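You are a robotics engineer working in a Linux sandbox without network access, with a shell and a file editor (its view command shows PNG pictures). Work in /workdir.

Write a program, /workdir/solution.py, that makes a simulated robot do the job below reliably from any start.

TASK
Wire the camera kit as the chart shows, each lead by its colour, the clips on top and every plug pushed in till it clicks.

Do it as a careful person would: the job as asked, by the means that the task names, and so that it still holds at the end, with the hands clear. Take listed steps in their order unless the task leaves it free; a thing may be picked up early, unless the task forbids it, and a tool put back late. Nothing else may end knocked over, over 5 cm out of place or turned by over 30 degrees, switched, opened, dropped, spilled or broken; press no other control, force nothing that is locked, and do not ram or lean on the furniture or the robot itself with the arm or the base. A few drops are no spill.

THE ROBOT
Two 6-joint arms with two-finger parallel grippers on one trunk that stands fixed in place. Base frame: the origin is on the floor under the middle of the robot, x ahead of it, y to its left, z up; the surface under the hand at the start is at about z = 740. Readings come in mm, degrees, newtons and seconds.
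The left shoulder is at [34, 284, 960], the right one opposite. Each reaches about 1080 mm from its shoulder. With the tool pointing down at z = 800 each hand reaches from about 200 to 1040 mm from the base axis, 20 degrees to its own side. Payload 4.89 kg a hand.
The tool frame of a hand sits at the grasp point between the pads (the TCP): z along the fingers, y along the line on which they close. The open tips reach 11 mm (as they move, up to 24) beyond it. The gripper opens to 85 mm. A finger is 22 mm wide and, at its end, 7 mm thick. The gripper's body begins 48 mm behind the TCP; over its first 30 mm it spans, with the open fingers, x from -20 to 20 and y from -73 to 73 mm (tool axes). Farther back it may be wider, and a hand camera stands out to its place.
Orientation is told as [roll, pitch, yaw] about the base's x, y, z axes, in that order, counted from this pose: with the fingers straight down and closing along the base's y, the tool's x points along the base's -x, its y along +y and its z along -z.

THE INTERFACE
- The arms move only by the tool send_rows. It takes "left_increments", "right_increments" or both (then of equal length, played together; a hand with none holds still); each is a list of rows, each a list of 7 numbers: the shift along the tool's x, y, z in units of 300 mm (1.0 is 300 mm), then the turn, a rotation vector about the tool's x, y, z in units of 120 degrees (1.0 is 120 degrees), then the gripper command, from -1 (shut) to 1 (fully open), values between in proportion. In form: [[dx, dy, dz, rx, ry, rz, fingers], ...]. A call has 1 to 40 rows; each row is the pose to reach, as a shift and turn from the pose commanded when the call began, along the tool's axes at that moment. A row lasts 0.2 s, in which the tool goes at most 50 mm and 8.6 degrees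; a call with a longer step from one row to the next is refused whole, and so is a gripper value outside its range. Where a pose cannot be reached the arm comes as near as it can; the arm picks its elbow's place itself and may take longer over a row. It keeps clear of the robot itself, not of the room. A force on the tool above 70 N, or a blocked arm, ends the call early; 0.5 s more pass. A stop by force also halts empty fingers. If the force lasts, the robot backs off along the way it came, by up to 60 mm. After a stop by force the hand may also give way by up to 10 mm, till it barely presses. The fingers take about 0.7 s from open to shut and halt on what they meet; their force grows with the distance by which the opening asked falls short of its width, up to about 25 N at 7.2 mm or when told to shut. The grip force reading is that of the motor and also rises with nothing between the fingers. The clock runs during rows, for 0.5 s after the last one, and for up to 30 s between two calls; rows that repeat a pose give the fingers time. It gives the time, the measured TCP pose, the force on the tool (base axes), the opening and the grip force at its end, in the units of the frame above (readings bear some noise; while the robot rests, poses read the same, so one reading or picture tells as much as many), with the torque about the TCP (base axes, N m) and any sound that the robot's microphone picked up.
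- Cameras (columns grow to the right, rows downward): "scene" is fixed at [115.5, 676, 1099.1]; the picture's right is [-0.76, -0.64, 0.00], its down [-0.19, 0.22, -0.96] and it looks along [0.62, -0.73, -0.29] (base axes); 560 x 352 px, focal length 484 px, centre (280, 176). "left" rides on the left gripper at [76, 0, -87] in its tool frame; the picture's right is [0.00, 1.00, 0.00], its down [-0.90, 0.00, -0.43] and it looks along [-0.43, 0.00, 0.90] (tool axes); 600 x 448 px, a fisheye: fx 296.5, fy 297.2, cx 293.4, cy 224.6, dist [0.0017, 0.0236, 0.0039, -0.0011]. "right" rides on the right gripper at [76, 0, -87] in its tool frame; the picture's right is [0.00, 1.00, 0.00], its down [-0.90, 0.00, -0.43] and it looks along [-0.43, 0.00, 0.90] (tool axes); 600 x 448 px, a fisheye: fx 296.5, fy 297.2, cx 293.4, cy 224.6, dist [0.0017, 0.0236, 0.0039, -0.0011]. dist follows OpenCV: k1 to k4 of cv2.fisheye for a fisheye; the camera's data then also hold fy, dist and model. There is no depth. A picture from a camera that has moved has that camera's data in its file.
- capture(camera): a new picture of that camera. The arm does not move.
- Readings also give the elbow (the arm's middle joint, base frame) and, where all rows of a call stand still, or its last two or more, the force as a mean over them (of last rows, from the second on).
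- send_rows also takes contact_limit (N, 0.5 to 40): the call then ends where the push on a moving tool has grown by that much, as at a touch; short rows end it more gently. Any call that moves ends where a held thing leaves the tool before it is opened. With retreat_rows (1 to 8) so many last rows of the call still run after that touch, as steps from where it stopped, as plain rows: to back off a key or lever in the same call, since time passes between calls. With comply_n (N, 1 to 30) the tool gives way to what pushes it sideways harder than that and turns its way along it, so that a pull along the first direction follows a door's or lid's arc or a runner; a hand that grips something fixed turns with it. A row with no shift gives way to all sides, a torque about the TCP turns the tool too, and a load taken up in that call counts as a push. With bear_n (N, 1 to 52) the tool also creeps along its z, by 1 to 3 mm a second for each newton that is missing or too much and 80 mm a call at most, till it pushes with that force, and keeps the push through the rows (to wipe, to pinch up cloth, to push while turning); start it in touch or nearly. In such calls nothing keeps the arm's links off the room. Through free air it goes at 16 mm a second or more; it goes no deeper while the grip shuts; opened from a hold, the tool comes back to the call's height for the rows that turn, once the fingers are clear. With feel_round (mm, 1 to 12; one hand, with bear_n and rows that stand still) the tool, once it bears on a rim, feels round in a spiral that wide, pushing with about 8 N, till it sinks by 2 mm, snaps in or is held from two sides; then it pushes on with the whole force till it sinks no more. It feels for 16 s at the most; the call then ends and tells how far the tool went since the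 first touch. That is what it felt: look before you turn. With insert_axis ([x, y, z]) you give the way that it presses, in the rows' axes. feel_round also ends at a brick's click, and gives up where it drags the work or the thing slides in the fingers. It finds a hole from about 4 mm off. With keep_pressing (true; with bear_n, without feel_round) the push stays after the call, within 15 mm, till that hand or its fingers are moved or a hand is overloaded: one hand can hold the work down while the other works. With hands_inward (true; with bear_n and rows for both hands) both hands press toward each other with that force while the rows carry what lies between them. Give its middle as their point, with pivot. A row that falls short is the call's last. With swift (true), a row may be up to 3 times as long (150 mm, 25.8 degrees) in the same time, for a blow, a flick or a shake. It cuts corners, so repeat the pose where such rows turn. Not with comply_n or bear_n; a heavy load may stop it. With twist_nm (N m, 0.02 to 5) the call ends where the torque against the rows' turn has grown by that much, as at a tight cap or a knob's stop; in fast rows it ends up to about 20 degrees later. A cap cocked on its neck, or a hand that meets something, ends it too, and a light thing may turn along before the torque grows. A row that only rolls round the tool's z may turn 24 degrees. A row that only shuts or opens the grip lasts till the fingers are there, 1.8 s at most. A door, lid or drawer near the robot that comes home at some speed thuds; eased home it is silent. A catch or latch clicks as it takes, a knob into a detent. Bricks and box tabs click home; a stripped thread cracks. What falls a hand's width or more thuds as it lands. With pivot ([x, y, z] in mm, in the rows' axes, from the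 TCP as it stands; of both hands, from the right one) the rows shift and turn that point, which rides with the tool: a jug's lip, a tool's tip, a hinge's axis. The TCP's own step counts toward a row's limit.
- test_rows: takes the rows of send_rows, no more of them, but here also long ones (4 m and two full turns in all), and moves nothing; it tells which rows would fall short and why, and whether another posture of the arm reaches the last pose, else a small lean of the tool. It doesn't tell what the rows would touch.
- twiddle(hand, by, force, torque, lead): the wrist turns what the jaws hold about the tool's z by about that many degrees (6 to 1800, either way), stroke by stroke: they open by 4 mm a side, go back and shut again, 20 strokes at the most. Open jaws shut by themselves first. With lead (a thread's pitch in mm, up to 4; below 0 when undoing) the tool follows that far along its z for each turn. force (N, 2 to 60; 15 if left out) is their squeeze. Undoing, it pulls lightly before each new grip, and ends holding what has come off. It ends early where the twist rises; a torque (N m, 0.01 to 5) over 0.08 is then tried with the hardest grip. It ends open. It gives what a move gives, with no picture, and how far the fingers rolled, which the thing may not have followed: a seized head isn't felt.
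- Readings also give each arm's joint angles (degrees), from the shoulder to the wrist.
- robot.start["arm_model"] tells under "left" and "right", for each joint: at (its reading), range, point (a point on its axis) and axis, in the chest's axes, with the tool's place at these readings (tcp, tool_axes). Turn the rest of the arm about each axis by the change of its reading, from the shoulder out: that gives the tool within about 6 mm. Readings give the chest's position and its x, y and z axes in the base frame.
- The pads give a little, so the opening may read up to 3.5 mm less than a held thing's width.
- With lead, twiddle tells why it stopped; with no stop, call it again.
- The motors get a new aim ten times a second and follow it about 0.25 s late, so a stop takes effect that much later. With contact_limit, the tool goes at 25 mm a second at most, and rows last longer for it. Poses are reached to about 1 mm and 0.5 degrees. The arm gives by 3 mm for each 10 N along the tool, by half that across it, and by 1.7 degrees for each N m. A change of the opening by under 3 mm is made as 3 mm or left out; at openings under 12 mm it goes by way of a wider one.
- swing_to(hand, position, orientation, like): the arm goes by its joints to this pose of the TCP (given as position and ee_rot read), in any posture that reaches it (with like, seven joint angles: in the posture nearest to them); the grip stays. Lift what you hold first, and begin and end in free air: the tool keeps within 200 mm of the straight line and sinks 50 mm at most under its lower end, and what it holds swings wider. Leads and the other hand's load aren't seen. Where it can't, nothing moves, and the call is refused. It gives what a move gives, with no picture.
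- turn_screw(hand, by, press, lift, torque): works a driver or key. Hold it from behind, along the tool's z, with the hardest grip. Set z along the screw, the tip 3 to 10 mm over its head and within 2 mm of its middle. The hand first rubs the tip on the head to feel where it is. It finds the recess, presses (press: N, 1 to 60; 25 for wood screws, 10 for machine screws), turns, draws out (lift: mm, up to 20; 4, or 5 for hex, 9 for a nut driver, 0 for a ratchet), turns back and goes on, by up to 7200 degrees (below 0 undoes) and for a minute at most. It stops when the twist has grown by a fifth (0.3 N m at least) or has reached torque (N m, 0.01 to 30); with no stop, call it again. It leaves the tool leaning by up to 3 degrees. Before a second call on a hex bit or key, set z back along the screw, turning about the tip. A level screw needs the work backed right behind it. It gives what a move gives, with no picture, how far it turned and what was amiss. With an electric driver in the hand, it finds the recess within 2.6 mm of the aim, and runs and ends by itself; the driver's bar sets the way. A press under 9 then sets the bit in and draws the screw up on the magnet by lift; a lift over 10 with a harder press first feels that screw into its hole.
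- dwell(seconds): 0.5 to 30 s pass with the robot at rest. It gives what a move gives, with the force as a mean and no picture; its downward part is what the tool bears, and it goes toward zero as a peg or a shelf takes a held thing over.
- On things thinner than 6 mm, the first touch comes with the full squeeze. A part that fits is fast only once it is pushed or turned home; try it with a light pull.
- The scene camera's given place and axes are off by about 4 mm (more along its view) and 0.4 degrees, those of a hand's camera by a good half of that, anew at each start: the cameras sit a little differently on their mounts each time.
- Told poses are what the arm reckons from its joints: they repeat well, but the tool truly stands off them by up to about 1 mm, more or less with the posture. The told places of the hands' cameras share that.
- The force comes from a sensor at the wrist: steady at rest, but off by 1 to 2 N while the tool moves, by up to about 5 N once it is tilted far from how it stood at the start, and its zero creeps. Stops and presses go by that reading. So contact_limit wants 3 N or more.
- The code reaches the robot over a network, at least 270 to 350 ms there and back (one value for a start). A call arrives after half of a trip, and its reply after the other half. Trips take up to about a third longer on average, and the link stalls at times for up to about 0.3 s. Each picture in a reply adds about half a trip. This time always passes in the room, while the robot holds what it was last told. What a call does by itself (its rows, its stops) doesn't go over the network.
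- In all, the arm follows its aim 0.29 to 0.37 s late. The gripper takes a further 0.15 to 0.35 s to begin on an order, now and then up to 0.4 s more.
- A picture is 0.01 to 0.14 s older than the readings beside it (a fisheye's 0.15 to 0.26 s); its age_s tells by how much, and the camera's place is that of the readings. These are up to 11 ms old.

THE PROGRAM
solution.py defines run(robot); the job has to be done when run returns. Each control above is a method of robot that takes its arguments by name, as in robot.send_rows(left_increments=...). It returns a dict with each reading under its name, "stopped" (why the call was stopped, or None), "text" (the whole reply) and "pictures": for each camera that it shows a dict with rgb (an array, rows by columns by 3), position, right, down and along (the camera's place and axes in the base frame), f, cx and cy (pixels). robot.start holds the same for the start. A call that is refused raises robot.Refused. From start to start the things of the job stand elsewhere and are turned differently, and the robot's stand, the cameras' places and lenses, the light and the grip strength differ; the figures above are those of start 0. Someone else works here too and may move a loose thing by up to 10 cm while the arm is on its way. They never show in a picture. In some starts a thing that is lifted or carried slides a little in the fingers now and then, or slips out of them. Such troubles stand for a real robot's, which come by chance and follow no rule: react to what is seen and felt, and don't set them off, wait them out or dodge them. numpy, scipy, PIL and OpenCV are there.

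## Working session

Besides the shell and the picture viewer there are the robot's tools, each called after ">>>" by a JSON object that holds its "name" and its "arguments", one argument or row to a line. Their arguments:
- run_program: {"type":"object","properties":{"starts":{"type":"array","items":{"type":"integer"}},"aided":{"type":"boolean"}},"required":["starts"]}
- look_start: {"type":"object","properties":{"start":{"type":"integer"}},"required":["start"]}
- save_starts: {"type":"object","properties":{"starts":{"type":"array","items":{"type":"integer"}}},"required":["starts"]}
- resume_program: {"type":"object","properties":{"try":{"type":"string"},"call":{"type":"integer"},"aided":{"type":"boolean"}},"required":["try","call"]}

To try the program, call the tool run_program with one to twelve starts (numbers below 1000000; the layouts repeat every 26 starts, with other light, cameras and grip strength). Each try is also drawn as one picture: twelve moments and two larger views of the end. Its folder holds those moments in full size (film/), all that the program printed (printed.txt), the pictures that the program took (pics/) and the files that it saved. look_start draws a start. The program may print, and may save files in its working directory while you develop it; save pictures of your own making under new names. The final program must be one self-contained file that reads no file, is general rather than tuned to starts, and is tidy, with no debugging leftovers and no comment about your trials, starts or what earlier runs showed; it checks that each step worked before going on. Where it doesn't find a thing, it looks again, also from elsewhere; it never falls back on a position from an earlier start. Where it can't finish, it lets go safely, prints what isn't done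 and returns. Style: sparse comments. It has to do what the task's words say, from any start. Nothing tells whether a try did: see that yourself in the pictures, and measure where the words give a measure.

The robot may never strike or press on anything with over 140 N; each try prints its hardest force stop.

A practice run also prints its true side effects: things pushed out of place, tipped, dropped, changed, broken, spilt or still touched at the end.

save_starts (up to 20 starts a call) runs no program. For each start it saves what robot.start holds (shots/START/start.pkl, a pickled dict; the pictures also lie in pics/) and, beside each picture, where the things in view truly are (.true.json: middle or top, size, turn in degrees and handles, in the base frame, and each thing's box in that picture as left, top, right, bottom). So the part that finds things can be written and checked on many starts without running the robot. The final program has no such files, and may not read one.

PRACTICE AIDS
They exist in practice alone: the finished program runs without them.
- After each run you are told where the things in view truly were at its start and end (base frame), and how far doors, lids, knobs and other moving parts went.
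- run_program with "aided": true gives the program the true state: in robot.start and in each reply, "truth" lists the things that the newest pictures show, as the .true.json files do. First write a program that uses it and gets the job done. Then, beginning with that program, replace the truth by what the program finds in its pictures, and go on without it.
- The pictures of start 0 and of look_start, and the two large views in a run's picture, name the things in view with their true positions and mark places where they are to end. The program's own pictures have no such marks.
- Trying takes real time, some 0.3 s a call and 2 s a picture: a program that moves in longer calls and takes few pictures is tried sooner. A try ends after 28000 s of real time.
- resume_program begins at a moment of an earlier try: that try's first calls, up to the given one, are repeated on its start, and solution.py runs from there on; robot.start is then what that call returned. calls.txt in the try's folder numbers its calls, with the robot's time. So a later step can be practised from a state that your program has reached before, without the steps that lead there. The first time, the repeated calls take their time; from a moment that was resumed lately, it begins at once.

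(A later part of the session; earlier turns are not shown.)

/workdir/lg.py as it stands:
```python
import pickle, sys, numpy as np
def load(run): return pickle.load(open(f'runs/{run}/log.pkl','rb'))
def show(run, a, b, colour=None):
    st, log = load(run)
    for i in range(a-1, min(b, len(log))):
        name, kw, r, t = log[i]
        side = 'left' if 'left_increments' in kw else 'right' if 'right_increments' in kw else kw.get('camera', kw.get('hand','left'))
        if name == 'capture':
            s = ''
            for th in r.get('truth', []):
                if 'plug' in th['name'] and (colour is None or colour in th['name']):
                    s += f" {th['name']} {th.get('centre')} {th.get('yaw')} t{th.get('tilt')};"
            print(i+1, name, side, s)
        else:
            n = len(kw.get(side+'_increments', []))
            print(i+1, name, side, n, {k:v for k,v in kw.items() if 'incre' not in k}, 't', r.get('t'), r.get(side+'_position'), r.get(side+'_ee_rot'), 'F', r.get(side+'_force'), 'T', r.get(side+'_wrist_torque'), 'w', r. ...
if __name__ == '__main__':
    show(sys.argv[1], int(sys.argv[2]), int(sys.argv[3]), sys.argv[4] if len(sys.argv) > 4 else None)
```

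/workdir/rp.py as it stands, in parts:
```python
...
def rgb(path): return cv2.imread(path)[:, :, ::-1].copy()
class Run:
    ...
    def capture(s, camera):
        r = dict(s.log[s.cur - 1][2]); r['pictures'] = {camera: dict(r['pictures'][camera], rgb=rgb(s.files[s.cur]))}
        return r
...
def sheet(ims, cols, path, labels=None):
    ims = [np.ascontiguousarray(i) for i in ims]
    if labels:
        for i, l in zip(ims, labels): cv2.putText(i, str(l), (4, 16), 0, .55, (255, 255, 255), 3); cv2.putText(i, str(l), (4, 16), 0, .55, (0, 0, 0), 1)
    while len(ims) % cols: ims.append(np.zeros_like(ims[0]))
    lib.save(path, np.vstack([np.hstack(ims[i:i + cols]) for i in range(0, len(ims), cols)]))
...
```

```bash
cd /workdir && python3 lg.py 010_start3 22 50 red | cut -c1-210; python3 lg.py 010_start13 21 48 red | cut -c1-210; python3 rp.py 010_start3:26,28,47 010_start13:25,27,47 
```

```text
22 capture left  red plug [819.0, 440.0, 766.0] -90.0 t90; red plug [679.0, 82.0, 748.0] -167.0 t86;
23 send_rows left 4 {} t 50.1 [677.4, 85.9, 781.0] [0.0, 0.0, -77.4] F [-0.1, -0.2, 0.4] T [0.03, -0.01, 0.01] w 21.7 None | None
24 send_rows left 6 {'contact_limit': 5} t 52.3 [677.4, 86.2, 763.8] [0.0, 0.0, -77.4] F [-0.2, 0.1, 1.4] T [-0.02, -0.01, -0.01] w 22.0 None | stopped in row 6 (left hand): the force on the tool changed by as 
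25 send_rows left 1 {} t 53.4 [677.3, 86.1, 764.8] [0.0, 0.0, -77.9] F [0.0, -0.2, -0.4] T [0.03, 0.01, 0.0] w 21.7 None | None
26 send_rows left 1 {} t 55.1 [676.7, 85.0, 764.8] [0.0, -0.1, -77.9] F [-0.1, -0.3, 0.5] T [0.03, 0.02, -0.01] w 14.1 None | None
27 capture left  red plug [819.0, 440.0, 766.0] -90.0 t90; red plug [678.0, 82.0, 747.0] -167.0 t86;
28 send_rows left 14 {} t 59.4 [780.6, 144.7, 785.3] [0.0, -0.3, 0.0] F [-0.3, 0.1, -0.3] T [0.03, -0.02, -0.03] w 14.1 None | None
29 capture left  red plug [819.0, 440.0, 766.0] -90.0 t90; red plug [784.0, 145.0, 768.0] -90.0 t86;
30 send_rows left 2 {} t 61.1 [792.7, 144.5, 785.4] [0.0, -0.3, 0.0] F [-0.4, 0.3, -0.3] T [-0.01, -0.03, -0.02] w 14.1 None | None
31 send_rows left 8 {'contact_limit': 10} t 63.6 [803.5, 144.7, 785.1] [0.0, -0.3, 0.0] F [-0.4, 0.3, -0.1] T [-0.03, -0.05, -0.02] w 14.1 None | stopped in row 8 (left hand): the force on the tool changed by a
32 send_rows left 10 {'contact_limit': 24} t 66.0 [809.4, 144.7, 785.0] [0.2, 0.2, 0.3] F [0.2, -0.2, 1.4] T [0.1, -0.18, -0.01] w 14.1 None | stopped in row 8 (left hand): the force on the tool changed by as m
33 send_rows left 2 {} t 67.4 [792.8, 145.5, 786.3] [-0.2, 0.0, 0.3] F [0.8, -0.4, -0.7] T [0.1, 0.11, 0.0] w 14.1 None | None
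34 send_rows left 8 {'contact_limit': 10} t 69.9 [804.7, 144.7, 785.4] [-0.1, 0.6, 0.2] F [-7.3, 1.0, -3.4] T [0.0, 0.16, -0.03] w 14.1 None | None
35 send_rows left 8 {'contact_limit': 24} t 72.2 [809.6, 144.8, 785.3] [0.2, 0.5, 0.2] F [-1.7, -0.4, -2.9] T [0.07, -0.03, -0.02] w 14.1 None | stopped in row 8 (left hand): the force on the tool changed by as
36 send_rows left 2 {} t 73.5 [793.8, 144.1, 784.7] [-0.3, -0.7, 0.2] F [0.6, 0.3, 0.0] T [-0.01, 0.08, 0.0] w 14.1 None | None
37 send_rows left 8 {'contact_limit': 10} t 76.0 [801.8, 145.8, 781.4] [-0.2, -0.2, 0.1] F [-1.6, -0.1, -0.5] T [0.05, -0.05, -0.02] w 14.1 None | stopped in row 8 (left hand): the force on the tool changed by 
38 send_rows left 1 {} t 77.1 [793.6, 147.0, 785.3] [-0.2, -0.2, 0.1] F [0.3, 0.1, -0.4] T [0.01, 0.05, -0.02] w 14.1 None | None
39 send_rows left 8 {'contact_limit': 10} t 79.6 [801.9, 147.1, 784.6] [-0.1, 0.2, 0.2] F [-0.9, 0.1, -0.1] T [0.01, -0.01, -0.02] w 14.1 None | stopped in row 8 (left hand): the force on the tool changed by as
40 send_rows left 2 {} t 81.0 [793.1, 142.1, 785.4] [0.1, -0.5, 0.2] F [0.3, 0.2, -0.4] T [-0.02, 0.04, -0.02] w 14.1 None | None
41 send_rows left 8 {'contact_limit': 10} t 83.5 [801.5, 142.8, 784.3] [0.1, 0.0, 0.1] F [-0.9, 0.0, 0.0] T [0.02, -0.03, -0.02] w 14.1 None | stopped in row 8 (left hand): the force on the tool changed by as m
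42 send_rows left 5 {} t 85.5 [780.6, 144.4, 784.9] [0.1, -0.1, 0.6] F [0.4, -0.1, -0.2] T [0.03, 0.06, -0.01] w 14.1 None | None
43 send_rows left 8 {} t 88.0 [679.7, 143.4, 778.9] [0.1, -0.1, 0.6] F [-0.1, -0.1, 0.3] T [0.02, -0.01, -0.01] w 14.1 None | None
44 send_rows left 4 {'contact_limit': 5} t 89.9 [678.9, 143.9, 764.9] [0.1, -0.1, 0.1] F [-0.5, -0.1, 1.0] T [0.02, -0.05, -0.01] w 14.1 None | None
45 send_rows left 1 {} t 91.4 [678.9, 143.9, 764.9] [0.1, -0.1, 0.1] F [-0.5, 0.0, 0.4] T [0.01, -0.06, -0.01] w 22.0 None | None
46 send_rows left 5 {} t 93.4 [679.2, 144.8, 864.6] [0.1, -0.1, 0.1] F [0.0, -0.1, -0.5] T [0.03, 0.01, 0.0] w 21.7 thud | None
47 send_rows left 8 {} t 95.9 [697.8, 365.4, 979.4] [-0.2, -12.1, 0.1] F [0.3, -0.3, -0.4] T [0.04, 0.0, -0.01] w 21.7 None | None
48 capture left  red plug [819.0, 440.0, 766.0] -90.0 t90; red plug [756.0, 174.0, 746.0] -123.0 t90;
49 send_rows left 6 {} t 101.1 [760.6, 171.0, 865.3] [-0.1, 0.1, -33.9] F [0.2, -0.1, -0.4] T [0.01, 0.01, -0.01] w 21.7 None | None
50 capture left  red plug [819.0, 440.0, 766.0] -90.0 t90; red plug [756.0, 174.0, 746.0] -123.0 t90;
21 capture left  red plug [818.0, 390.0, 766.0] -90.0 t91; red plug [666.0, 104.0, 747.0] -145.0 t87;
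22 send_rows left 7 {} t 47.8 [662.3, 107.8, 780.9] [0.1, -0.4, -54.1] F [0.0, 0.1, -0.1] T [-0.01, 0.0, 0.0] w 22.8 None | None
23 send_rows left 6 {'contact_limit': 5} t 50.1 [662.4, 107.6, 763.6] [0.2, 0.1, -54.1] F [-0.2, 0.3, 1.1] T [-0.02, 0.01, 0.0] w 22.8 None | stopped in row 6 (left hand): the force on the tool changed by as mu
24 send_rows left 1 {} t 51.4 [661.5, 107.5, 764.5] [-0.3, -0.3, -54.6] F [-0.1, 0.0, 0.2] T [0.0, -0.01, -0.01] w 22.8 None | None
25 send_rows left 1 {} t 53.1 [661.6, 107.5, 764.5] [-0.2, -0.2, -54.5] F [0.0, -0.1, 0.3] T [0.02, 0.01, 0.0] w 14.0 None | None
26 capture left  red plug [818.0, 390.0, 766.0] -90.0 t91; red plug [665.0, 104.0, 747.0] -145.0 t87;
27 send_rows left 11 {} t 56.9 [781.3, 93.2, 784.4] [-0.3, -0.3, 0.0] F [-0.2, 0.2, -0.1] T [-0.01, -0.03, -0.02] w 14.0 None | None
28 capture left  red plug [818.0, 390.0, 766.0] -90.0 t91; red plug [787.0, 94.0, 767.0] -90.0 t87;
29 send_rows left 2 {} t 59.0 [792.4, 95.0, 784.5] [0.2, -0.1, -0.1] F [-0.4, 0.4, -0.1] T [-0.04, -0.04, -0.02] w 14.0 None | None
30 send_rows left 8 {'contact_limit': 10} t 61.7 [805.7, 94.5, 784.4] [0.1, 0.0, -0.1] F [-3.4, -0.1, 1.2] T [0.02, -0.04, -0.03] w 14.0 None | None
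31 send_rows left 8 {'contact_limit': 24} t 64.1 [808.5, 94.5, 784.6] [-0.2, 0.5, 0.0] F [-1.7, -0.6, 0.2] T [0.09, -0.06, -0.03] w 14.0 None | stopped in row 7 (left hand): the force on the tool changed by as 
32 send_rows left 2 {} t 65.5 [793.4, 94.8, 786.9] [-0.1, -0.4, 0.0] F [0.1, 0.2, -0.2] T [-0.01, 0.01, -0.02] w 14.0 None | None
33 send_rows left 8 {'contact_limit': 10} t 68.3 [804.0, 94.4, 785.0] [0.3, 0.1, -0.1] F [-0.4, 0.3, -3.5] T [-0.09, 0.03, -0.02] w 14.0 None | stopped in row 8 (left hand): the force on the tool changed by as 
34 send_rows left 10 {'contact_limit': 24} t 70.8 [807.2, 94.5, 785.0] [0.0, 0.2, 0.0] F [-2.3, 0.0, -3.9] T [0.02, -0.02, -0.02] w 14.0 None | stopped in row 8 (left hand): the force on the tool changed by as 
35 send_rows left 2 {} t 72.2 [792.9, 94.4, 784.3] [0.1, -0.4, -0.1] F [0.3, 0.0, -0.3] T [0.03, 0.02, -0.01] w 14.0 None | None
36 send_rows left 8 {'contact_limit': 10} t 74.8 [800.7, 94.4, 783.2] [0.1, -0.4, -0.1] F [-0.6, 0.0, 1.1] T [-0.01, -0.05, -0.02] w 14.0 None | stopped in row 8 (left hand): the force on the tool changed by as
37 send_rows left 1 {} t 76.0 [793.0, 97.2, 783.5] [0.0, 0.1, 0.5] F [0.3, 0.1, -0.3] T [0.03, 0.05, -0.02] w 14.0 None | None
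38 send_rows left 8 {'contact_limit': 10} t 78.4 [799.5, 97.1, 784.3] [0.0, 0.1, -0.1] F [-0.8, 0.4, -0.2] T [-0.04, 0.01, -0.02] w 14.0 None | stopped in row 7 (left hand): the force on the tool changed by as 
39 send_rows left 1 {} t 79.7 [793.1, 92.3, 784.1] [0.0, -0.1, 0.2] F [0.3, 0.2, 0.1] T [0.01, 0.05, -0.01] w 14.0 None | None
40 send_rows left 8 {'contact_limit': 10} t 82.1 [799.3, 91.9, 784.9] [0.0, 0.0, 0.4] F [-1.7, 0.0, -0.5] T [0.01, -0.08, -0.02] w 14.0 None | stopped in row 8 (left hand): the force on the tool changed by as m
41 send_rows left 4 {} t 83.9 [781.8, 93.0, 784.0] [0.0, 0.0, -0.1] F [0.2, 0.2, -0.2] T [-0.01, 0.02, -0.01] w 14.0 None | None
42 send_rows left 8 {} t 86.5 [680.1, 93.3, 778.3] [-0.1, -0.1, -0.1] F [-0.5, 0.1, -0.5] T [0.0, -0.09, -0.02] w 14.0 None | None
43 send_rows left 4 {'contact_limit': 5} t 88.7 [679.9, 93.3, 765.1] [0.0, -0.1, -0.2] F [0.3, 0.4, 0.4] T [-0.04, 0.0, -0.02] w 14.0 None | stopped in row 4 (left hand): the force on the tool changed by as muc
44 send_rows left 1 {} t 91.0 [679.9, 93.2, 765.1] [0.0, -0.1, -0.2] F [-0.3, 0.3, 0.2] T [-0.03, -0.02, -0.02] w 19.2 None | None
45 send_rows left 4 {} t 92.9 [679.9, 93.4, 865.3] [0.0, -0.1, -0.2] F [-0.3, 0.1, -0.1] T [-0.01, -0.03, -0.01] w 18.8 None | None
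46 send_rows left 8 {} t 95.7 [700.5, 313.7, 979.4] [-0.2, -11.9, -0.1] F [-0.1, 0.3, -0.9] T [-0.06, -0.06, -0.03] w 22.0 thud | None
47 capture left  red plug [818.0, 390.0, 766.0] -90.0 t90; red plug [734.0, 95.0, 747.0] -136.0 t86;
48 send_rows left 7 {} t 100.4 [738.3, 87.7, 864.2] [0.0, 0.1, -46.1] F [0.6, 0.3, 0.1] T [-0.05, 0.08, -0.02] w 22.0 None | NoneTraceback (most recent call last):
  File "/workdir/rp.py", line 41, in <module>
    ims.append(rgb(r.files[int(c)])[::-1, ::-1]); lab.append(f'{n} {c}')
                   ~~~~~~~^^^^^^^^
KeyError: 26
```

View /workdir/v/s.png

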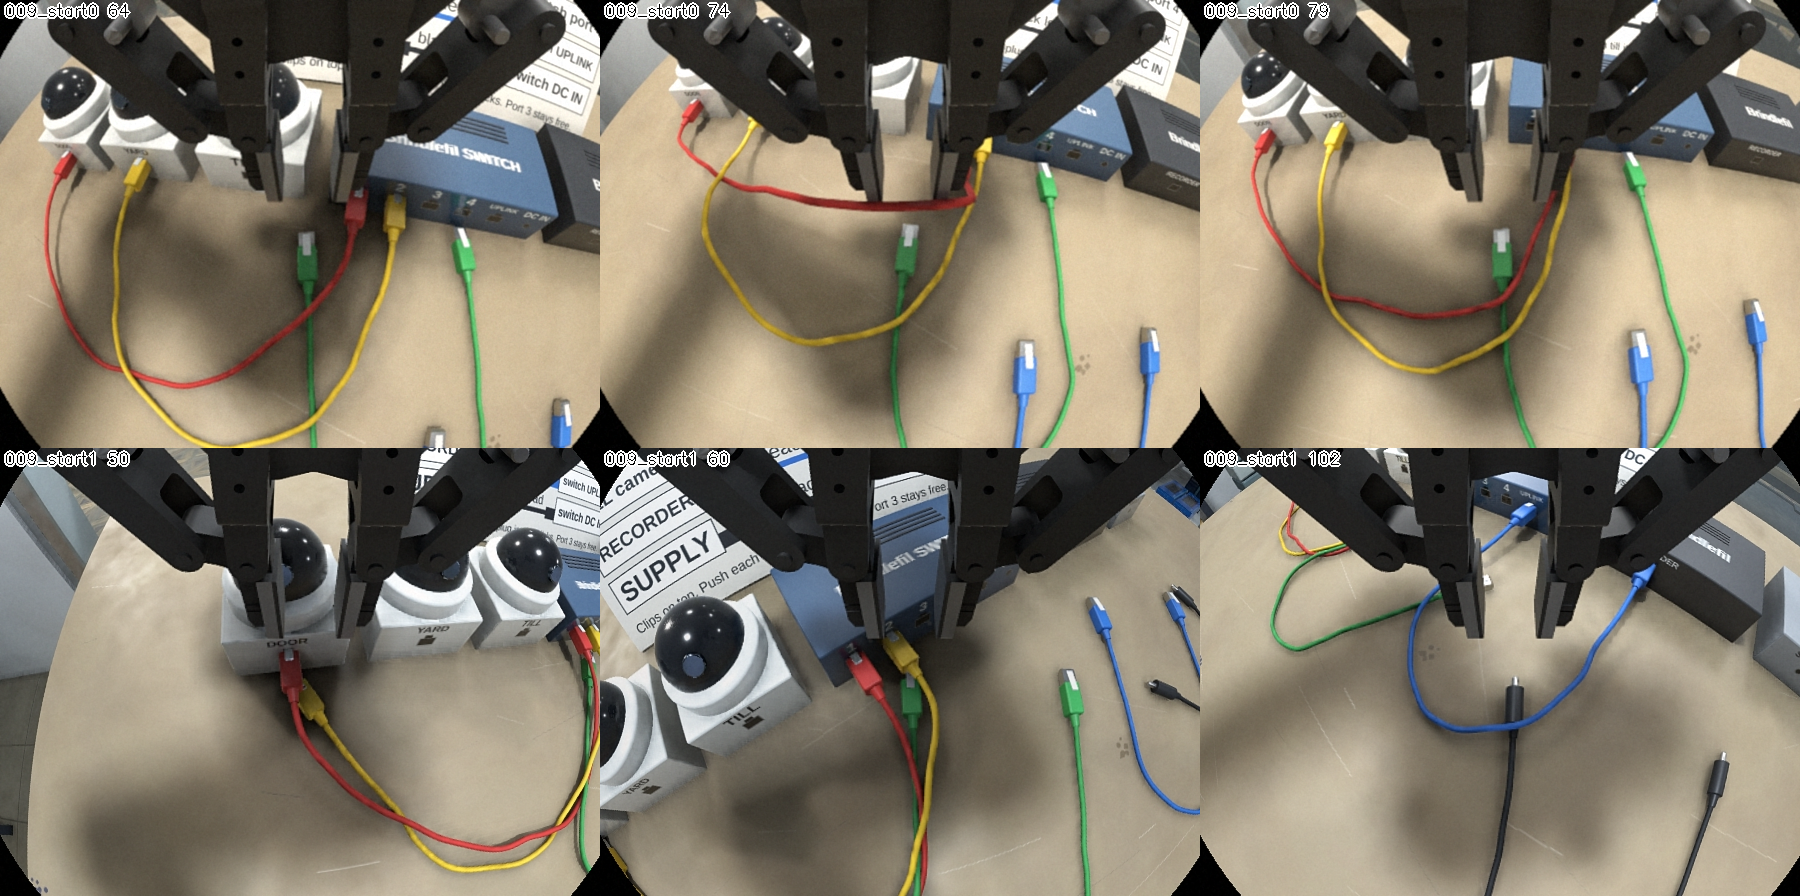

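```bash
cd /workdir && cat > inhand.py <<'EOF'
import sys, glob, numpy as np, lg, lib
def rel(log, i):
    name, kw, r, t = log[i]; side = kw['camera']
    j = i - 1
    while log[j][0] == 'capture': j -= 1
    m = log[j][2]
    P = np.array(m[side + '_position']); e = m[side + '_ee_rot']; w = m[side + '_gripper_width']
    if not 11 < w < 15.5: return None
    pl = [t for t in r.get('truth', []) if 'plug' in t['name']]
    if not pl: return None
    t = min(pl, key=lambda t: np.linalg.norm(np.array(t['centre']) - P + [0, 0, 19]))
    d = np.array(t['centre']) - P; y = np.radians(e[2])
    return t['name'].split()[0], round(d[0] * np.cos(y) + d[1] * np.sin(y), 1), round(-d[0] * np.sin(y) + d[1] * np.cos(y), 1), round(d[2], 1), round((t['yaw'] + 90 - e[2] + 180) % 360 - 180), t['tilt'], w
if __name__ == '__main__':
  for run in sorted(glob.glob('runs/' + sys.argv[1] + '*')):
    run = run[5:]; st, log = lg.load(run)
    caps = [i for i, x in enumerate(log) if x[0] == 'capture']
    for a, b in zip(caps, caps[1:]):
        A, B = rel(log, a), rel(log, b)
        if A and B and b - a < 4:
            nxt = next((k for k in range(b, len(log)) if 'snap' in str(log[k][2].get('heard'))), 999)
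            odd = nxt - b > 3 or abs(A[1] - B[1]) > 1.6 or abs(A[3] - B[3]) > 1.6 or abs(B[5] - 90) > 1 or abs(B[4]) > 1
            if odd: print(run, a + 1, b + 1, *A, '|', *B[1:], 'snap after', nxt - b)
EOF
python3 inhand.py 009; python3 inhand.py 010
```

```text
009_start0 11 13 red 4.8 0.5 -18.0 0 87 14.1 | 4.5 -0.2 -18.0 0 87 14.1 snap after 3
009_start0 39 41 yellow 5.8 0.2 -18.6 0 88 14.1 | 5.8 0.3 -18.9 0 88 14.1 snap after 3
009_start1 11 13 red 5.3 0.1 -18.4 -1 87 14.0 | 5.7 -0.2 -18.3 -1 88 14.0 snap after 3
009_start2 55 57 yellow 6.1 0.0 -18.1 0 91 14.1 | 5.8 -0.2 -17.6 0 92 14.1 snap after 3
010_start10 110 112 blue 5.6 -1.0 -18.0 0 90 14.1 | 5.3 -0.7 -18.8 0 93 14.1 snap after 3
010_start11 27 29 red 5.5 0.1 -18.0 -1 90 13.9 | 5.3 0.5 -19.3 0 92 13.9 snap after 5
010_start11 60 62 yellow 5.5 0.2 -17.8 -1 90 13.9 | 5.8 -0.3 -18.5 0 90 13.9 snap after 6
010_start13 26 28 red 4.8 0.7 -17.5 0 87 14.0 | 5.7 0.8 -17.4 0 87 14.0 snap after 51
010_start13 148 150 blue 5.2 -0.1 -18.1 -1 90 14.0 | 5.1 0.2 -19.3 0 92 14.0 snap after 3
010_start13 177 179 black 3.7 0.2 -18.9 0 90 12.8 | 3.4 -0.4 -18.6 0 90 12.8 snap after 11
010_start14 116 118 blue 5.4 0.5 -18.1 0 90 14.0 | 6.3 -0.8 -20.5 -1 106 14.0 snap after 30
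010_start14 143 145 blue 5.3 1.0 -17.8 0 90 14.0 | 5.3 0.1 -18.2 0 92 14.0 snap after 3
010_start3 27 29 red 3.2 0.6 -17.8 1 86 14.1 | 3.4 0.3 -17.3 0 86 14.1 snap after 31
010_start3 85 87 yellow 6.5 -0.4 -17.9 0 90 14.4 | 6.2 -0.2 -17.9 1 92 14.1 snap after 3
010_start3 99 101 green 6.6 -0.1 -17.8 0 90 14.1 | 6.2 0.0 -18.4 0 92 14.1 snap after 3
010_start3 199 201 black 3.5 -0.7 -17.6 0 86 12.7 | 3.4 0.3 -17.5 1 86 12.7 snap after 12
010_start4 27 29 red 4.9 -0.1 -17.8 0 87 14.0 | 5.0 0.1 -18.6 0 87 14.0 snap after 3
010_start6 137 139 blue 4.8 0.7 -18.2 0 87 13.9 | 3.2 1.7 -21.9 0 102 13.9 snap after 33
010_start7 107 109 green 5.4 0.0 -17.5 0 88 13.9 | 6.1 -0.5 -17.5 0 88 13.9 snap after 3
010_start7 153 155 black 3.7 0.1 -19.4 1 90 12.8 | 3.9 -0.7 -19.2 0 90 12.8 snap after 42
010_start7 192 194 black 2.8 -0.3 -18.4 0 89 12.8 | 3.6 -0.6 -19.0 0 88 12.8 snap after 3
010_start9 104 106 green 6.1 0.5 -19.0 0 90 14.0 | 6.8 0.3 -19.3 0 94 14.0 snap after 3
010_start9 165 167 black 2.4 0.0 -18.7 0 90 12.8 | 3.8 -0.3 -17.6 -1 95 12.8 snap after 12
```

```bash
cd /workdir && cat > crop.py <<'EOF'
import sys
from rp import *
ims=[];lab=[]
for a in sys.argv[1:]:
    n,cs=a.split(':'); r=Run(n)
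    for c in cs.split(','):
        im=rgb(r.files[int(c)])[::-1,::-1]
        im=im[110:290,262:352]
        ims.append(cv2.resize(im,None,fx=3.2,fy=3.2,interpolation=cv2.INTER_CUBIC)); lab.append(f'{n[9:]} {c}')
sheet(ims,6,'v/s.png',lab)
EOF
python3 crop.py 010_start3:27,29 010_start14:116,118 010_start6:137,139 010_start13:177,179 010_start7:153,155 010_start9:165,167
```

```text
(no output)
```

View /workdir/v/s.png

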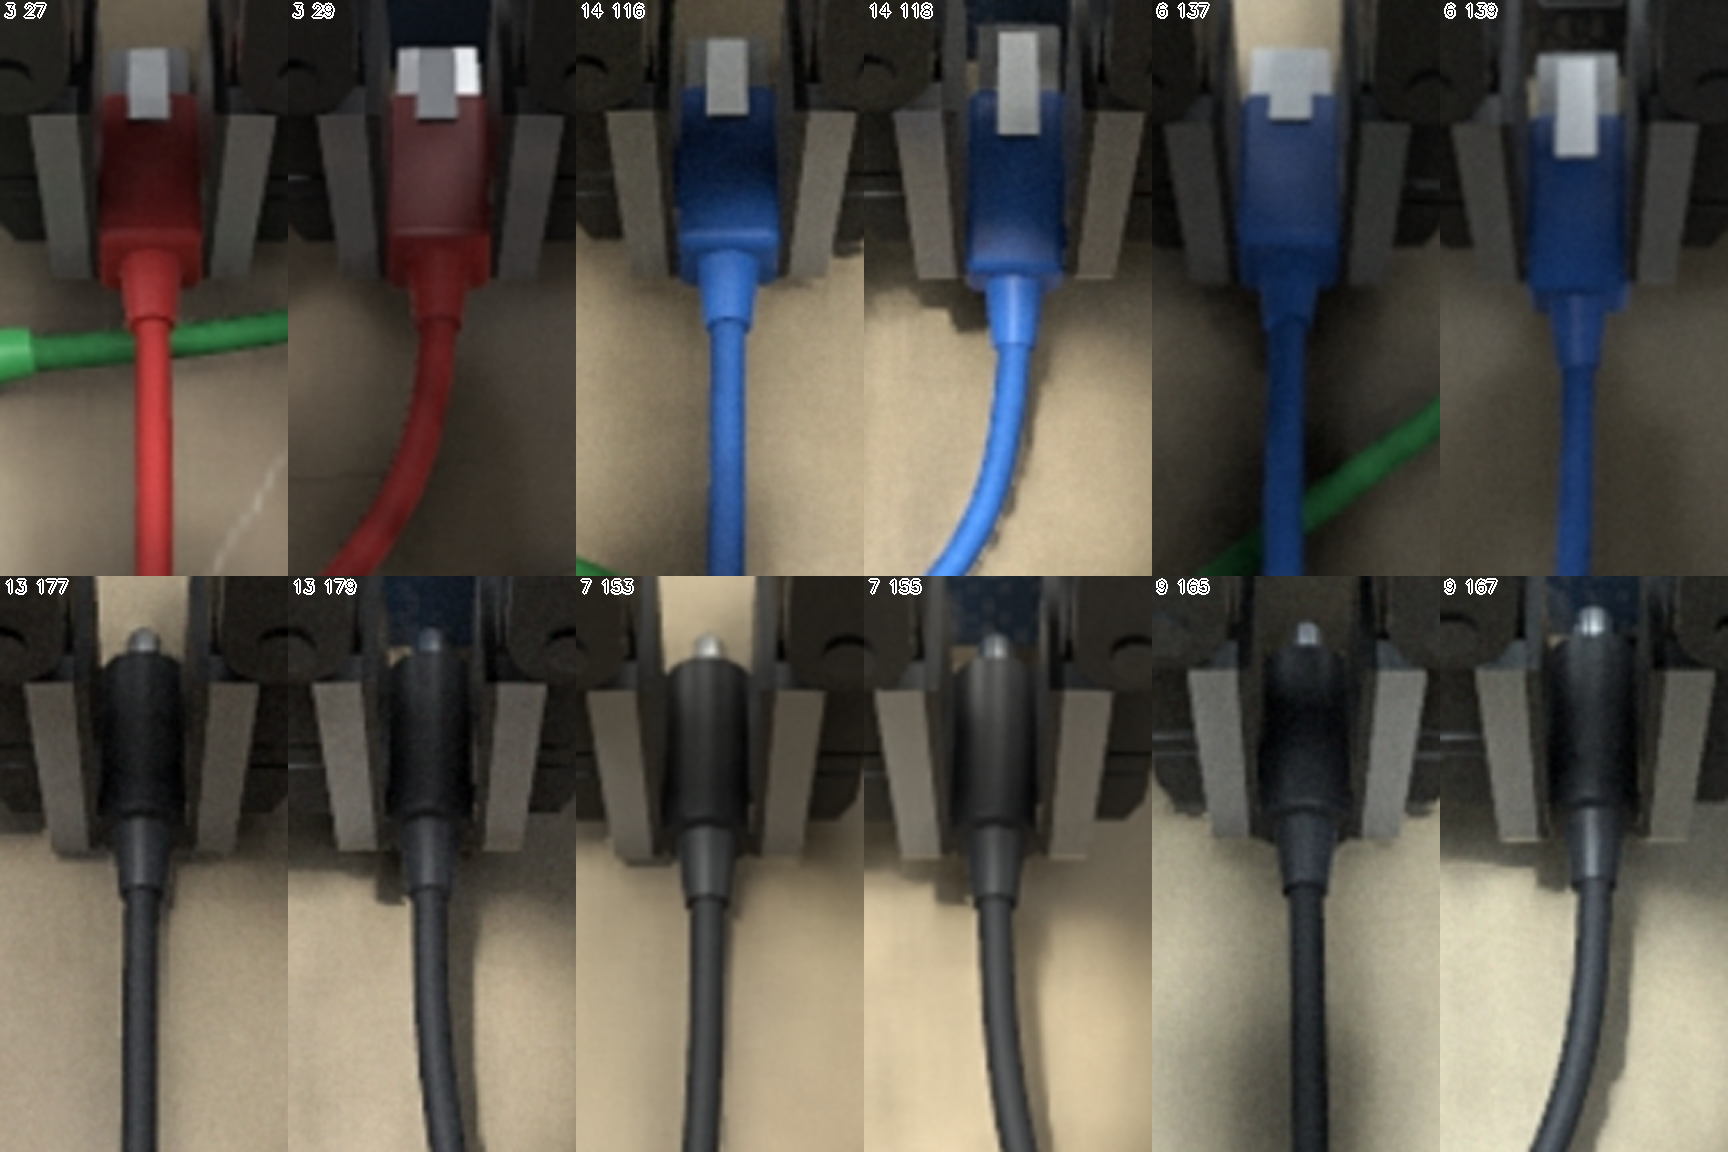

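```bash
cd /workdir && python3 rp.py 010_start14:116,118 010_start6:137,139 010_start13:179 010_start7:155; python3 lg.py 010_start14 112 121 blue | cut -c1-190;  python3 lg.py 010_start6 136 142 blue | cut -c1-190; python3 lg.py 010_start7 154 166 black | cut -c1-190; grep -a -h "DC IN seen" runs/010*/say.txt runs/009*/printed.txt | tr '\n' ';'
```

```text
112 send_rows right 4 {} t 211.8 [758.8, -98.3, 780.9] [0.3, 0.0, -68.2] F [0.1, 0.3, 0.2] T [-0.07, -0.01, 0.01] w 21.8 None | None
113 send_rows right 6 {'contact_limit': 5} t 214.1 [758.9, -98.1, 763.7] [0.3, 0.0, -68.2] F [0.3, 0.5, 1.5] T [-0.12, 0.07, 0.03] w 21.8 None | stopped in row 6 (right hand): the force on t
114 send_rows right 1 {} t 215.3 [758.6, -99.2, 764.9] [-0.1, 0.3, -68.2] F [0.6, 0.2, 0.2] T [-0.05, 0.1, -0.01] w 21.8 None | None
115 send_rows right 1 {} t 217.1 [758.5, -99.2, 765.1] [0.0, 0.2, -67.7] F [0.3, 1.0, 0.3] T [-0.15, 0.02, -0.01] w 14.0 None | None
116 capture right  blue plug [761.0, -104.0, 747.0] -158.0 t90; blue plug [719.0, -167.0, 746.0] -170.0 t90;
117 send_rows right 14 {} t 221.4 [779.7, -71.2, 784.5] [-0.1, 0.2, -0.2] F [-0.1, 0.7, 0.5] T [-0.12, -0.04, -0.03] w 14.0 None | None
118 capture right  blue plug [786.0, -72.0, 764.0] -91.0 t106; blue plug [725.0, -166.0, 746.0] -164.0 t90;
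119 send_rows right 2 {} t 223.5 [793.3, -73.1, 784.7] [-0.1, 0.2, -0.3] F [0.4, 0.8, -0.8] T [-0.1, 0.06, -0.01] w 14.0 None | None
120 send_rows right 8 {'contact_limit': 10} t 226.0 [800.4, -72.1, 784.3] [-0.1, 0.2, -0.2] F [-1.0, 0.6, -0.4] T [-0.09, 0.09, 0.0] w 14.0 None | stopped in row 8 (right hand): the force on
121 send_rows right 1 {} t 227.2 [793.1, -73.0, 788.2] [-0.2, -0.3, 0.3] F [1.0, 0.3, -0.2] T [-0.05, 0.13, 0.0] w 14.0 None | None
136 send_rows left 1 {} t 249.5 [613.8, 58.5, 765.2] [-0.2, -0.2, 23.0] F [-0.6, 1.0, 0.0] T [-0.13, -0.08, 0.0] w 13.9 None | None
137 capture left  blue plug [618.0, 61.0, 747.0] -67.0 t87; blue plug [669.0, -103.0, 746.0] -74.0 t90;
138 send_rows left 11 {} t 253.0 [731.8, -55.7, 785.9] [0.0, 0.0, 0.1] F [-1.2, 0.9, -0.2] T [-0.13, -0.17, -0.01] w 13.9 None | None
139 capture left  blue plug [735.0, -54.0, 764.0] -90.0 t102; blue plug [670.0, -104.0, 746.0] -70.0 t90;
140 send_rows left 2 {} t 254.7 [742.8, -55.4, 785.1] [0.0, 0.0, -0.4] F [-0.5, 1.3, -0.8] T [-0.19, -0.06, 0.0] w 13.9 None | None
141 send_rows left 8 {'contact_limit': 10} t 257.4 [755.3, -55.7, 784.1] [0.1, 0.1, -0.5] F [-0.1, 0.1, -2.4] T [-0.08, -0.04, -0.03] w 13.9 None | stopped in row 8 (left hand): the force on
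142 send_rows left 9 {'contact_limit': 24} t 259.8 [759.2, -56.3, 785.0] [-0.2, 0.7, -0.3] F [-1.4, -0.3, -2.0] T [-0.16, 0.03, -0.03] w 13.9 None | stopped in row 8 (left hand): the force o
154 send_rows right 15 {} t 292.0 [833.1, 42.7, 784.2] [-0.2, -0.1, 0.1] F [-1.3, 0.1, -0.1] T [-0.04, -0.17, 0.02] w 12.8 None | None
155 capture right  black plug [776.0, -59.0, 747.0] -150.0 t90; black plug [837.0, 42.0, 765.0] -90.0 t90;
156 send_rows right 2 {} t 294.0 [847.6, 42.0, 784.9] [-0.2, -0.1, 0.1] F [-0.9, -0.2, -0.1] T [0.01, -0.11, 0.02] w 12.8 None | None
157 send_rows right 8 {'contact_limit': 10} t 296.9 [858.4, 42.4, 784.6] [-0.3, 0.2, 0.0] F [-1.9, -1.4, 0.3] T [0.14, -0.12, 0.0] w 12.8 None | stopped in row 8 (right hand): the force on t
158 send_rows right 10 {'contact_limit': 24} t 298.8 [858.8, 42.1, 784.7] [0.1, 0.3, 0.4] F [-13.2, -3.5, 1.9] T [0.07, 0.11, -0.06] w 12.8 None | None
159 send_rows right 2 {} t 300.2 [850.8, 42.0, 786.6] [0.0, -0.5, -0.1] F [-1.2, -0.1, -0.2] T [0.02, -0.16, 0.02] w 12.8 None | None
160 send_rows right 8 {'contact_limit': 10} t 302.8 [858.5, 42.3, 785.0] [-0.1, 0.2, 0.0] F [-0.5, 0.9, -2.3] T [-0.06, -0.13, 0.02] w 12.8 None | stopped in row 8 (right hand): the force on
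161 send_rows right 10 {'contact_limit': 24} t 304.9 [859.0, 42.2, 785.2] [-0.1, 0.1, 0.4] F [-13.9, -2.1, -4.6] T [-0.08, 0.3, -0.06] w 12.8 None | None
162 send_rows right 2 {} t 306.3 [852.6, 42.9, 786.1] [0.6, -1.0, -0.1] F [-0.6, -0.4, -0.9] T [0.05, -0.07, 0.0] w 12.8 None | None
163 send_rows right 9 {'contact_limit': 10} t 308.6 [857.5, 42.2, 783.9] [0.2, -1.0, -0.1] F [1.8, 0.4, 1.7] T [-0.01, -0.15, 0.02] w 12.8 None | stopped in row 7 (right hand): the force on 
164 send_rows right 11 {'contact_limit': 24} t 310.9 [859.3, 42.3, 782.9] [0.1, 0.1, 0.1] F [-18.4, -2.7, 8.8] T [-0.19, -0.02, -0.07] w 12.8 None | None
165 send_rows right 2 {} t 312.4 [851.8, 43.3, 781.3] [0.2, -0.4, 0.2] F [-1.0, -0.1, 0.1] T [0.02, -0.13, 0.02] w 12.8 None | None
166 send_rows right 9 {'contact_limit': 10} t 314.7 [854.4, 45.1, 785.3] [0.1, 0.0, 0.2] F [-2.1, -0.4, -0.3] T [0.08, -0.08, 0.02] w 12.8 None | stopped in row 7 (right hand): the force on 
[132] DC IN seen [0.2 0.7 0. ] 1.0;[141] DC IN seen [-0.4  1.5  0. ] 1.0;[166] DC IN seen [-1.3  0.1  0. ] 0.94;[179] DC IN seen [-1.2  0.8  0. ] 1.0;[178] DC IN seen [-0.9 -0.8  0. ] 1.0;[201] DC IN seen [-1.6 -1.   0. ] 1.0;[151] DC IN seen [0.2 0.9 0. ] 0.9;[199] DC IN seen [-1.7  0.   0. ] 1.0;[155] DC IN seen [ 0.4 -0.5  0. ] 1.0;[88] DC IN seen [1.  0.5 0. ] 1.0;[167] DC IN seen [-0.4  1.5  0. ] 1.0;[163] DC IN seen [-0.8 -0.7  0. ] 1.0;[120] DC IN seen [-2.1 -3.   0. ] 0.98;[128] DC IN seen [-0.9 -0.1  0. ] 0.99;
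```

View /workdir/v/s.png

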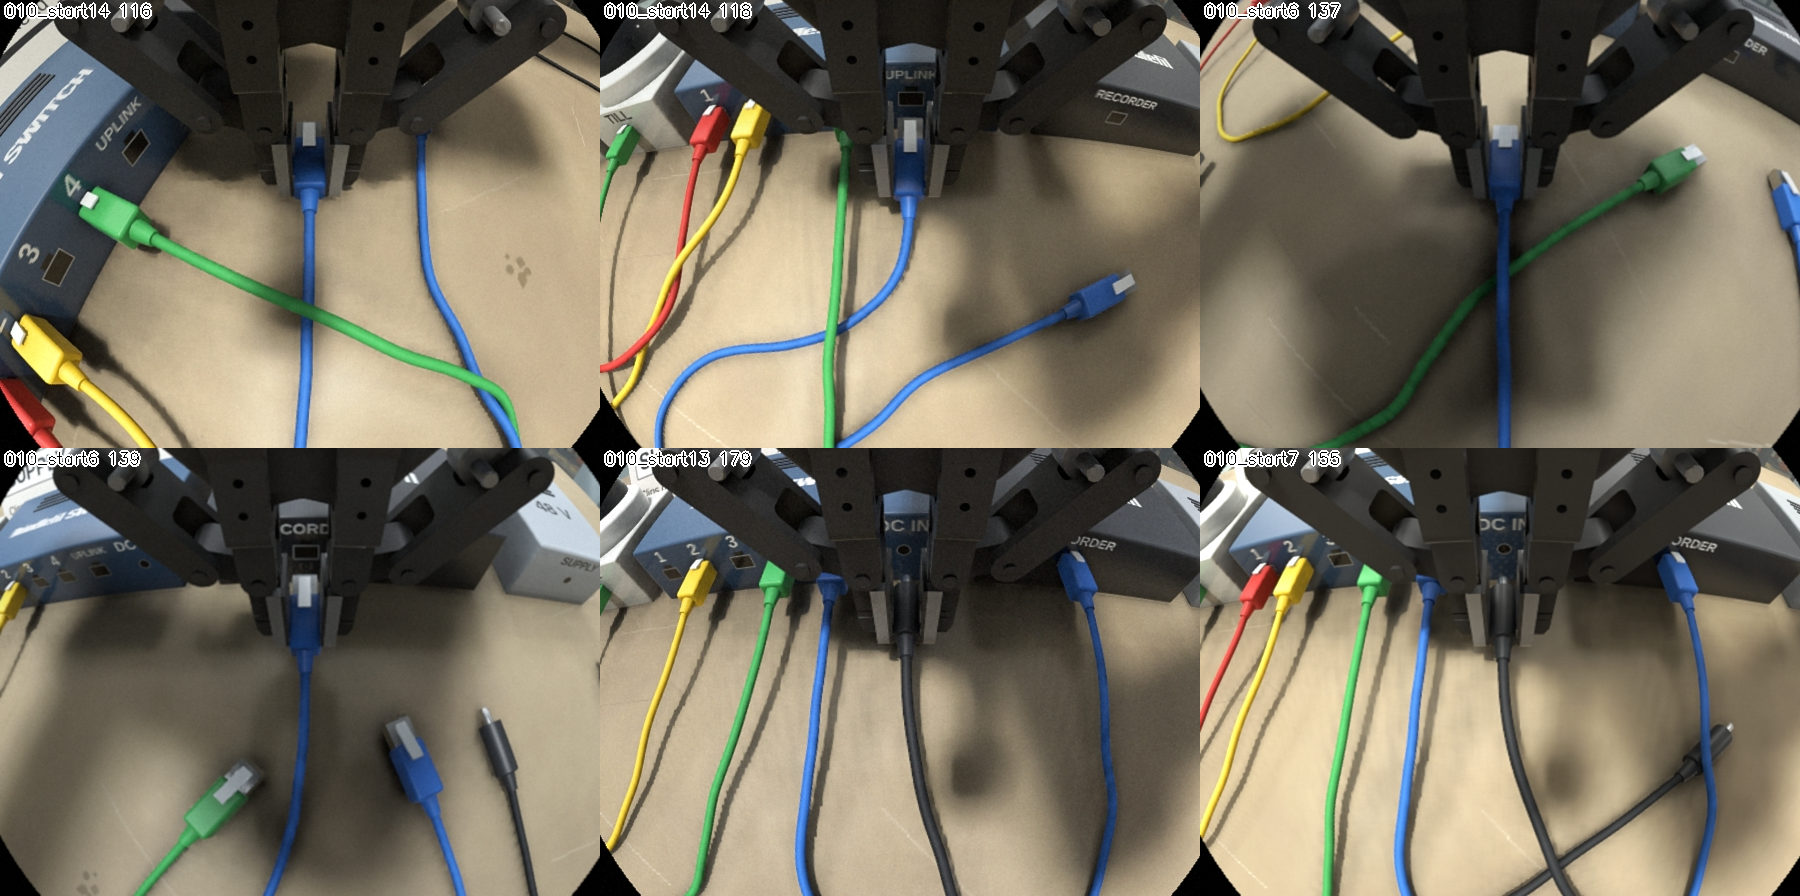

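```bash
cd /workdir && python3 -c "
import lg
st,log=lg.load('010_start7')
print(log[157][2]['text']); print(log[157][2].keys())
import numpy as np
for side in ('left','right'):
    m=st['arm_model'][side]; print(side, m if side=='right' else '')
import glob
for r in sorted(glob.glob('runs/010*')+glob.glob('runs/009*')):
    st,log=lg.load(r[5:])
    for i,x in enumerate(log):
        t=x[2].get('text','')
        ls=[l for l in t.split('\n') if l and not l.startswith(('t:','left_','right_','chest','heard','left joints','right joints','stopped in row'))]
        if x[0]!='capture' and ls: print(r,i+1,[l[:200] for l in ls], x[2]['left_position'], x[2]['right_position'])
" | cut -c1-1500 | head -70
```

```text
t: 298.8
left_position: [516.1, 520.7, 1025.7]
left_ee_rot: [0.0, -0.7, 0.0]
left_force: [0.9, -0.4, -0.4]
left_wrist_torque: [0.05, 0.11, 0.0]
left_gripper_width: 21.9
left_gripper_force: 0.0
left_joint angles: [-29.3, -3.9, 0.0, 111.4, 108.1, 89.6, -29.3]
left_elbow: [38.0, 400.3, 1383.9]
right_position: [858.8, 42.1, 784.7]
right_ee_rot: [0.1, 0.3, 0.4]
right_force: [-13.2, -3.5, 1.9]
right_wrist_torque: [0.07, 0.11, -0.06]
right_gripper_width: 12.8
right_gripper_force: 29.5
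right_joint angles: [21.6, 84.6, 0.0, 1.5, 85.8, 89.8, 21.2]
right_elbow: [451.0, -256.9, 1000.0]
right hand out of reach, approached as far as the arm can: row 4 (row 4: joint 3 at its end (1 is at the shoulder); short by 4.0 mm and 0.0 degrees)
right joints allow a turn about the tool's z of: [150.0, -190.0]
chest position: [-0.4, -0.1, 960.0]
chest axes: [[1.0, 0.0, 0.0003], [0.0, 1.0, 0.0001], [-0.0003, -0.0001, 1.0]]
dict_keys(['stopped', 'text', 't', 'left_position', 'left_ee_rot', 'left_force', 'left_wrist_torque', 'left_gripper_width', 'left_gripper_force', 'left_joint angles', 'left_elbow', 'right_position', 'right_ee_rot', 'right_force', 'right_wrist_torque', 'right_gripper_width', 'right_gripper_force', 'right_joint angles', 'right_elbow', 'right hand out of reach, approached as far as the arm can', "right joints allow a turn about the tool's z of", 'chest position', 'chest axes', 'truth', 'pictures'])
left 
right {'at': [12.65, 10.12, 0.0, 84.75, 94.91, 90.03, 12.65], 'range': [[-170.0, 170.0], [-95.0, 112.0], [0.0, 0.0], [2.0, 164.0], [-66.0, 273.0], [-170.0, 170.0], [-175.0, 175.0]], 'point': [[60.0, -420.0, 0.0], [29.8, -285.3, 0.0], [29.8, -285.3, 0.0], [131.3, -396.8, 418.4], [512.4, -311.3, 385.1], [484.6, -187.4, 385.1], [582.3, -165.5, 285.2]], 'axis': [[0.0, 0.0, 1.0], [-0.2189, 0.9757, 0.0], [0.0, 0.0, 0.0], [-0.2189, 0.9757, 0.0], [0.2189, -0.9757, 0.0], [-0.9757, -0.2189, -0.0008], [0.0008, -0.0003, -1.0]], 'slides': [False, False, False, False, False, False, False], 'tcp': [582.4, -165.6, 143.2], 'tool_axes': [[-1.0, 0.0, -0.0008], [0.0, 1.0, -0.0003], [0.0008, -0.0003, -1.0]]}
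runs/010_start5 68 ['left hand out of reach, approached as far as the arm can: row 6 (row 6: joint 3 at its end (1 is at the shoulder); short by 4.0 mm and 0.0 degrees)'] [862.4, -33.7, 784.8] [517.9, -519.5, 1028.5]
runs/010_start5 71 ['left hand out of reach, approached as far as the arm can: row 4 (row 4: joint 3 at its end (1 is at the shoulder); short by 19.0 mm and 0.0 degrees)'] [860.1, -31.7, 846.3] [518.2, -519.5, 1028.3]
runs/010_start5 72 ['left hand out of reach, approached as far as the arm can: row 1 (row 1: joint 3 at its end (1 is at the shoulder); short by 10.0 mm and 1.0 degrees)'] [858.5, -31.1, 855.0] [518.2, -519.6, 1028.3]
runs/010_start7 158 ['right hand out of reach, approached as far as the arm can: row 4 (row 4: joint 3 at its end (1 is at the shoulder); short by 4.0 mm and 0.0 degrees)'] [516.1, 520.7, 1025.7] [858.8, 42.1, 784.7]
runs/010_start7 161 ['right hand out of reach, approached as far as the arm can: row 5 (row 5: joint 3 at its end (1 is at the shoulder); short by 4.0 mm and 0.0 degrees)'] [516.3, 520.7, 1025.6] [859.0, 42.2, 785.2]
runs/010_start7 164 ['right hand out of reach, approached as far as the arm can: row 6 (row 6: joint 3 at its end (1 is at the shoulder); short by 4.0 mm and 0.0 degrees)'] [515.8, 520.6, 1025.8] [859.3, 42.3, 782.9]
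runs/010_start9 98 ['left hand out of reach, approached as far as the arm can: row 2 (row 2: joint 3 at its end (1 is at the shoulder); short by 6.0 mm and 8.0 degrees)'] [842.9, -55.0, 864.9] [519.2, -520.1, 1029.9]
runs/010_start9 170 ['right hand out of reach, approached as far as the arm can: row 5 (row 5: joint 3 at its end (1 is at the shoulder); short by 4.0 mm and 0.0 degrees)'] [520.0, 520.1, 1029.8] [859.1, 41.6, 782.9]
runs/010_start9 179 ['right hand out of reach, approached as far as the arm can: row 6 (row 6: joint 3 at its end (1 is at the shoulder); short by 4.0 mm and 0.0 degrees)'] [520.1, 520.3, 1029.6] [862.5, 41.2, 783.1]
runs/010_start9 182 ['right hand out of reach, approached as far as the arm can: row 2 (row 2: joint 3 at its end (1 is at the shoulder); short by 10.0 mm and 0.0 degrees)'] [520.2, 520.2, 1029.6] [861.6, 36.2, 819.1]
runs/010_start9 183 ['right hand out of reach, approached as far as the arm can: row 2 (row 2: joint 3 at its end (1 is at the shoulder); short by 23.0 mm and 1.0 degrees)'] [520.3, 520.2, 1029.5] [859.3, 35.4, 841.2]
runs/010_start9 185 ['right hand out of reach, approached as far as the arm can: row 1 (row 1: joint 3 at its end (1 is at the shoulder); short by 12.0 mm and 1.0 degrees)'] [520.2, 520.2, 1029.6] [857.8, 34.5, 852.7]
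```

```bash
cd /workdir && cat base.py && cat base.py > solution.py && cat >> solution.py <<'EOF'

def run(robot):
    import time
    r = robot.start
    def st(r, tag):
        print(tag, r['t'], r['left_position'], r['left_ee_rot'], r['left_force'], r['left_wrist_torque'], r.get('heard'), r['stopped'], [l for l in r['text'].split('\n') if not l.startswith(('t:','left_','right_','chest','heard','left joints','right joints','stopped in'))])
    def rows(*ds): return [[-d[0]/300, d[1]/300, -d[2]/300, 0, (d[3] if len(d) > 3 else 0)/120, 0, -1] for d in ds]
    r = robot.send_rows(left_increments=rows((8,0,0),(16,0,0))); st(r,'near')
    t=time.time()
    r = robot.send_rows(left_increments=rows((0,0,0),(0,0,0)), bear_n=22, feel_round=4, insert_axis=[-1,0,0]); st(r,'feel'); print(time.time()-t)
    if 'snap' not in str(r.get('heard')):
        t=time.time()
        r = robot.send_rows(left_increments=rows(*[(0,0,0,a) for a in (0,0,0,0,-1,-2,-3,-4,-5,-5,-4,-3,-2,-1,0)]), bear_n=20, insert_axis=[-1,0,0], pivot=[-22,0,18]); st(r,'wiggle'); print(time.time()-t)
    r = robot.capture(camera='left'); print([t for t in r['truth'] if t['name']=='red plug'])
EOF
```

```text
import numpy as np, cv2, pickle
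from scipy.spatial.transform import Rotation as Rot
R0=np.diag([-1.,1,-1])
def ori(roll=0,pitch=0,yaw=0):
    return Rot.from_euler('xyz',[roll,pitch,yaw],degrees=True).as_matrix()@R0
class Arm:
    def __init__(s,robot,side):
        s.robot=robot; s.side=side; s.r=robot.start; s.sync(); s.g=min(1,s.r[side+'_gripper_width']/42.5-1)
    def sync(s):
        s.p=np.array(s.r[s.side+'_position'],float); s.R=ori(*s.r[s.side+'_ee_rot'])
    def rows(s,p,R,g,step,turn,hold):
        d=s.R.T@(p-s.p); w=Rot.from_matrix(s.R.T@R).as_rotvec(degrees=True)
        n=max(1,int(np.ceil(max(np.linalg.norm(d)/step,np.linalg.norm(w)/turn))))
        return [[*(d*f/300),*(w*f/120),g] for f in list(np.arange(1,n+1)/n)+[1]*hold]
    def go(s,p=None,R=None,w=None,step=40,turn=8,hold=1,**kw):
        p=s.p if p is None else np.array(p,float); R=s.R if R is None else R
        if w is not None: s.g=w/42.5-1
        rows=[[float(x) for x in r] for r in s.rows(p,R,s.g,step,turn,hold)]
        s.r=s.robot.send_rows(**{s.side+'_increments':rows},**kw)
        s.p,s.R=p,R
        r=s.r; k=s.side
        print(k,'t',r['t'],'aim',p.round(1),'at',r[k+'_position'],r[k+'_ee_rot'],'F',r[k+'_force'],'T',r[k+'_wrist_torque'],'w',r[k+'_gripper_width'],r[k+'_gripper_force'],'stop',(r['stopped'] or '')[:50],{a:b for a,b in r.items() if not a.startswith(('left','right','chest','stopped')) and a not in('t','text','pictures','stopped','truth')},list(r.get('pictures',{})))
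        if r['stopped']: s.sync()
        return r
    def snap(s,name,cam=None):
        r=s.robot.capture(camera=cam or s.side)
        pickle.dump(r,open(name+'.pkl','wb')); return r
```

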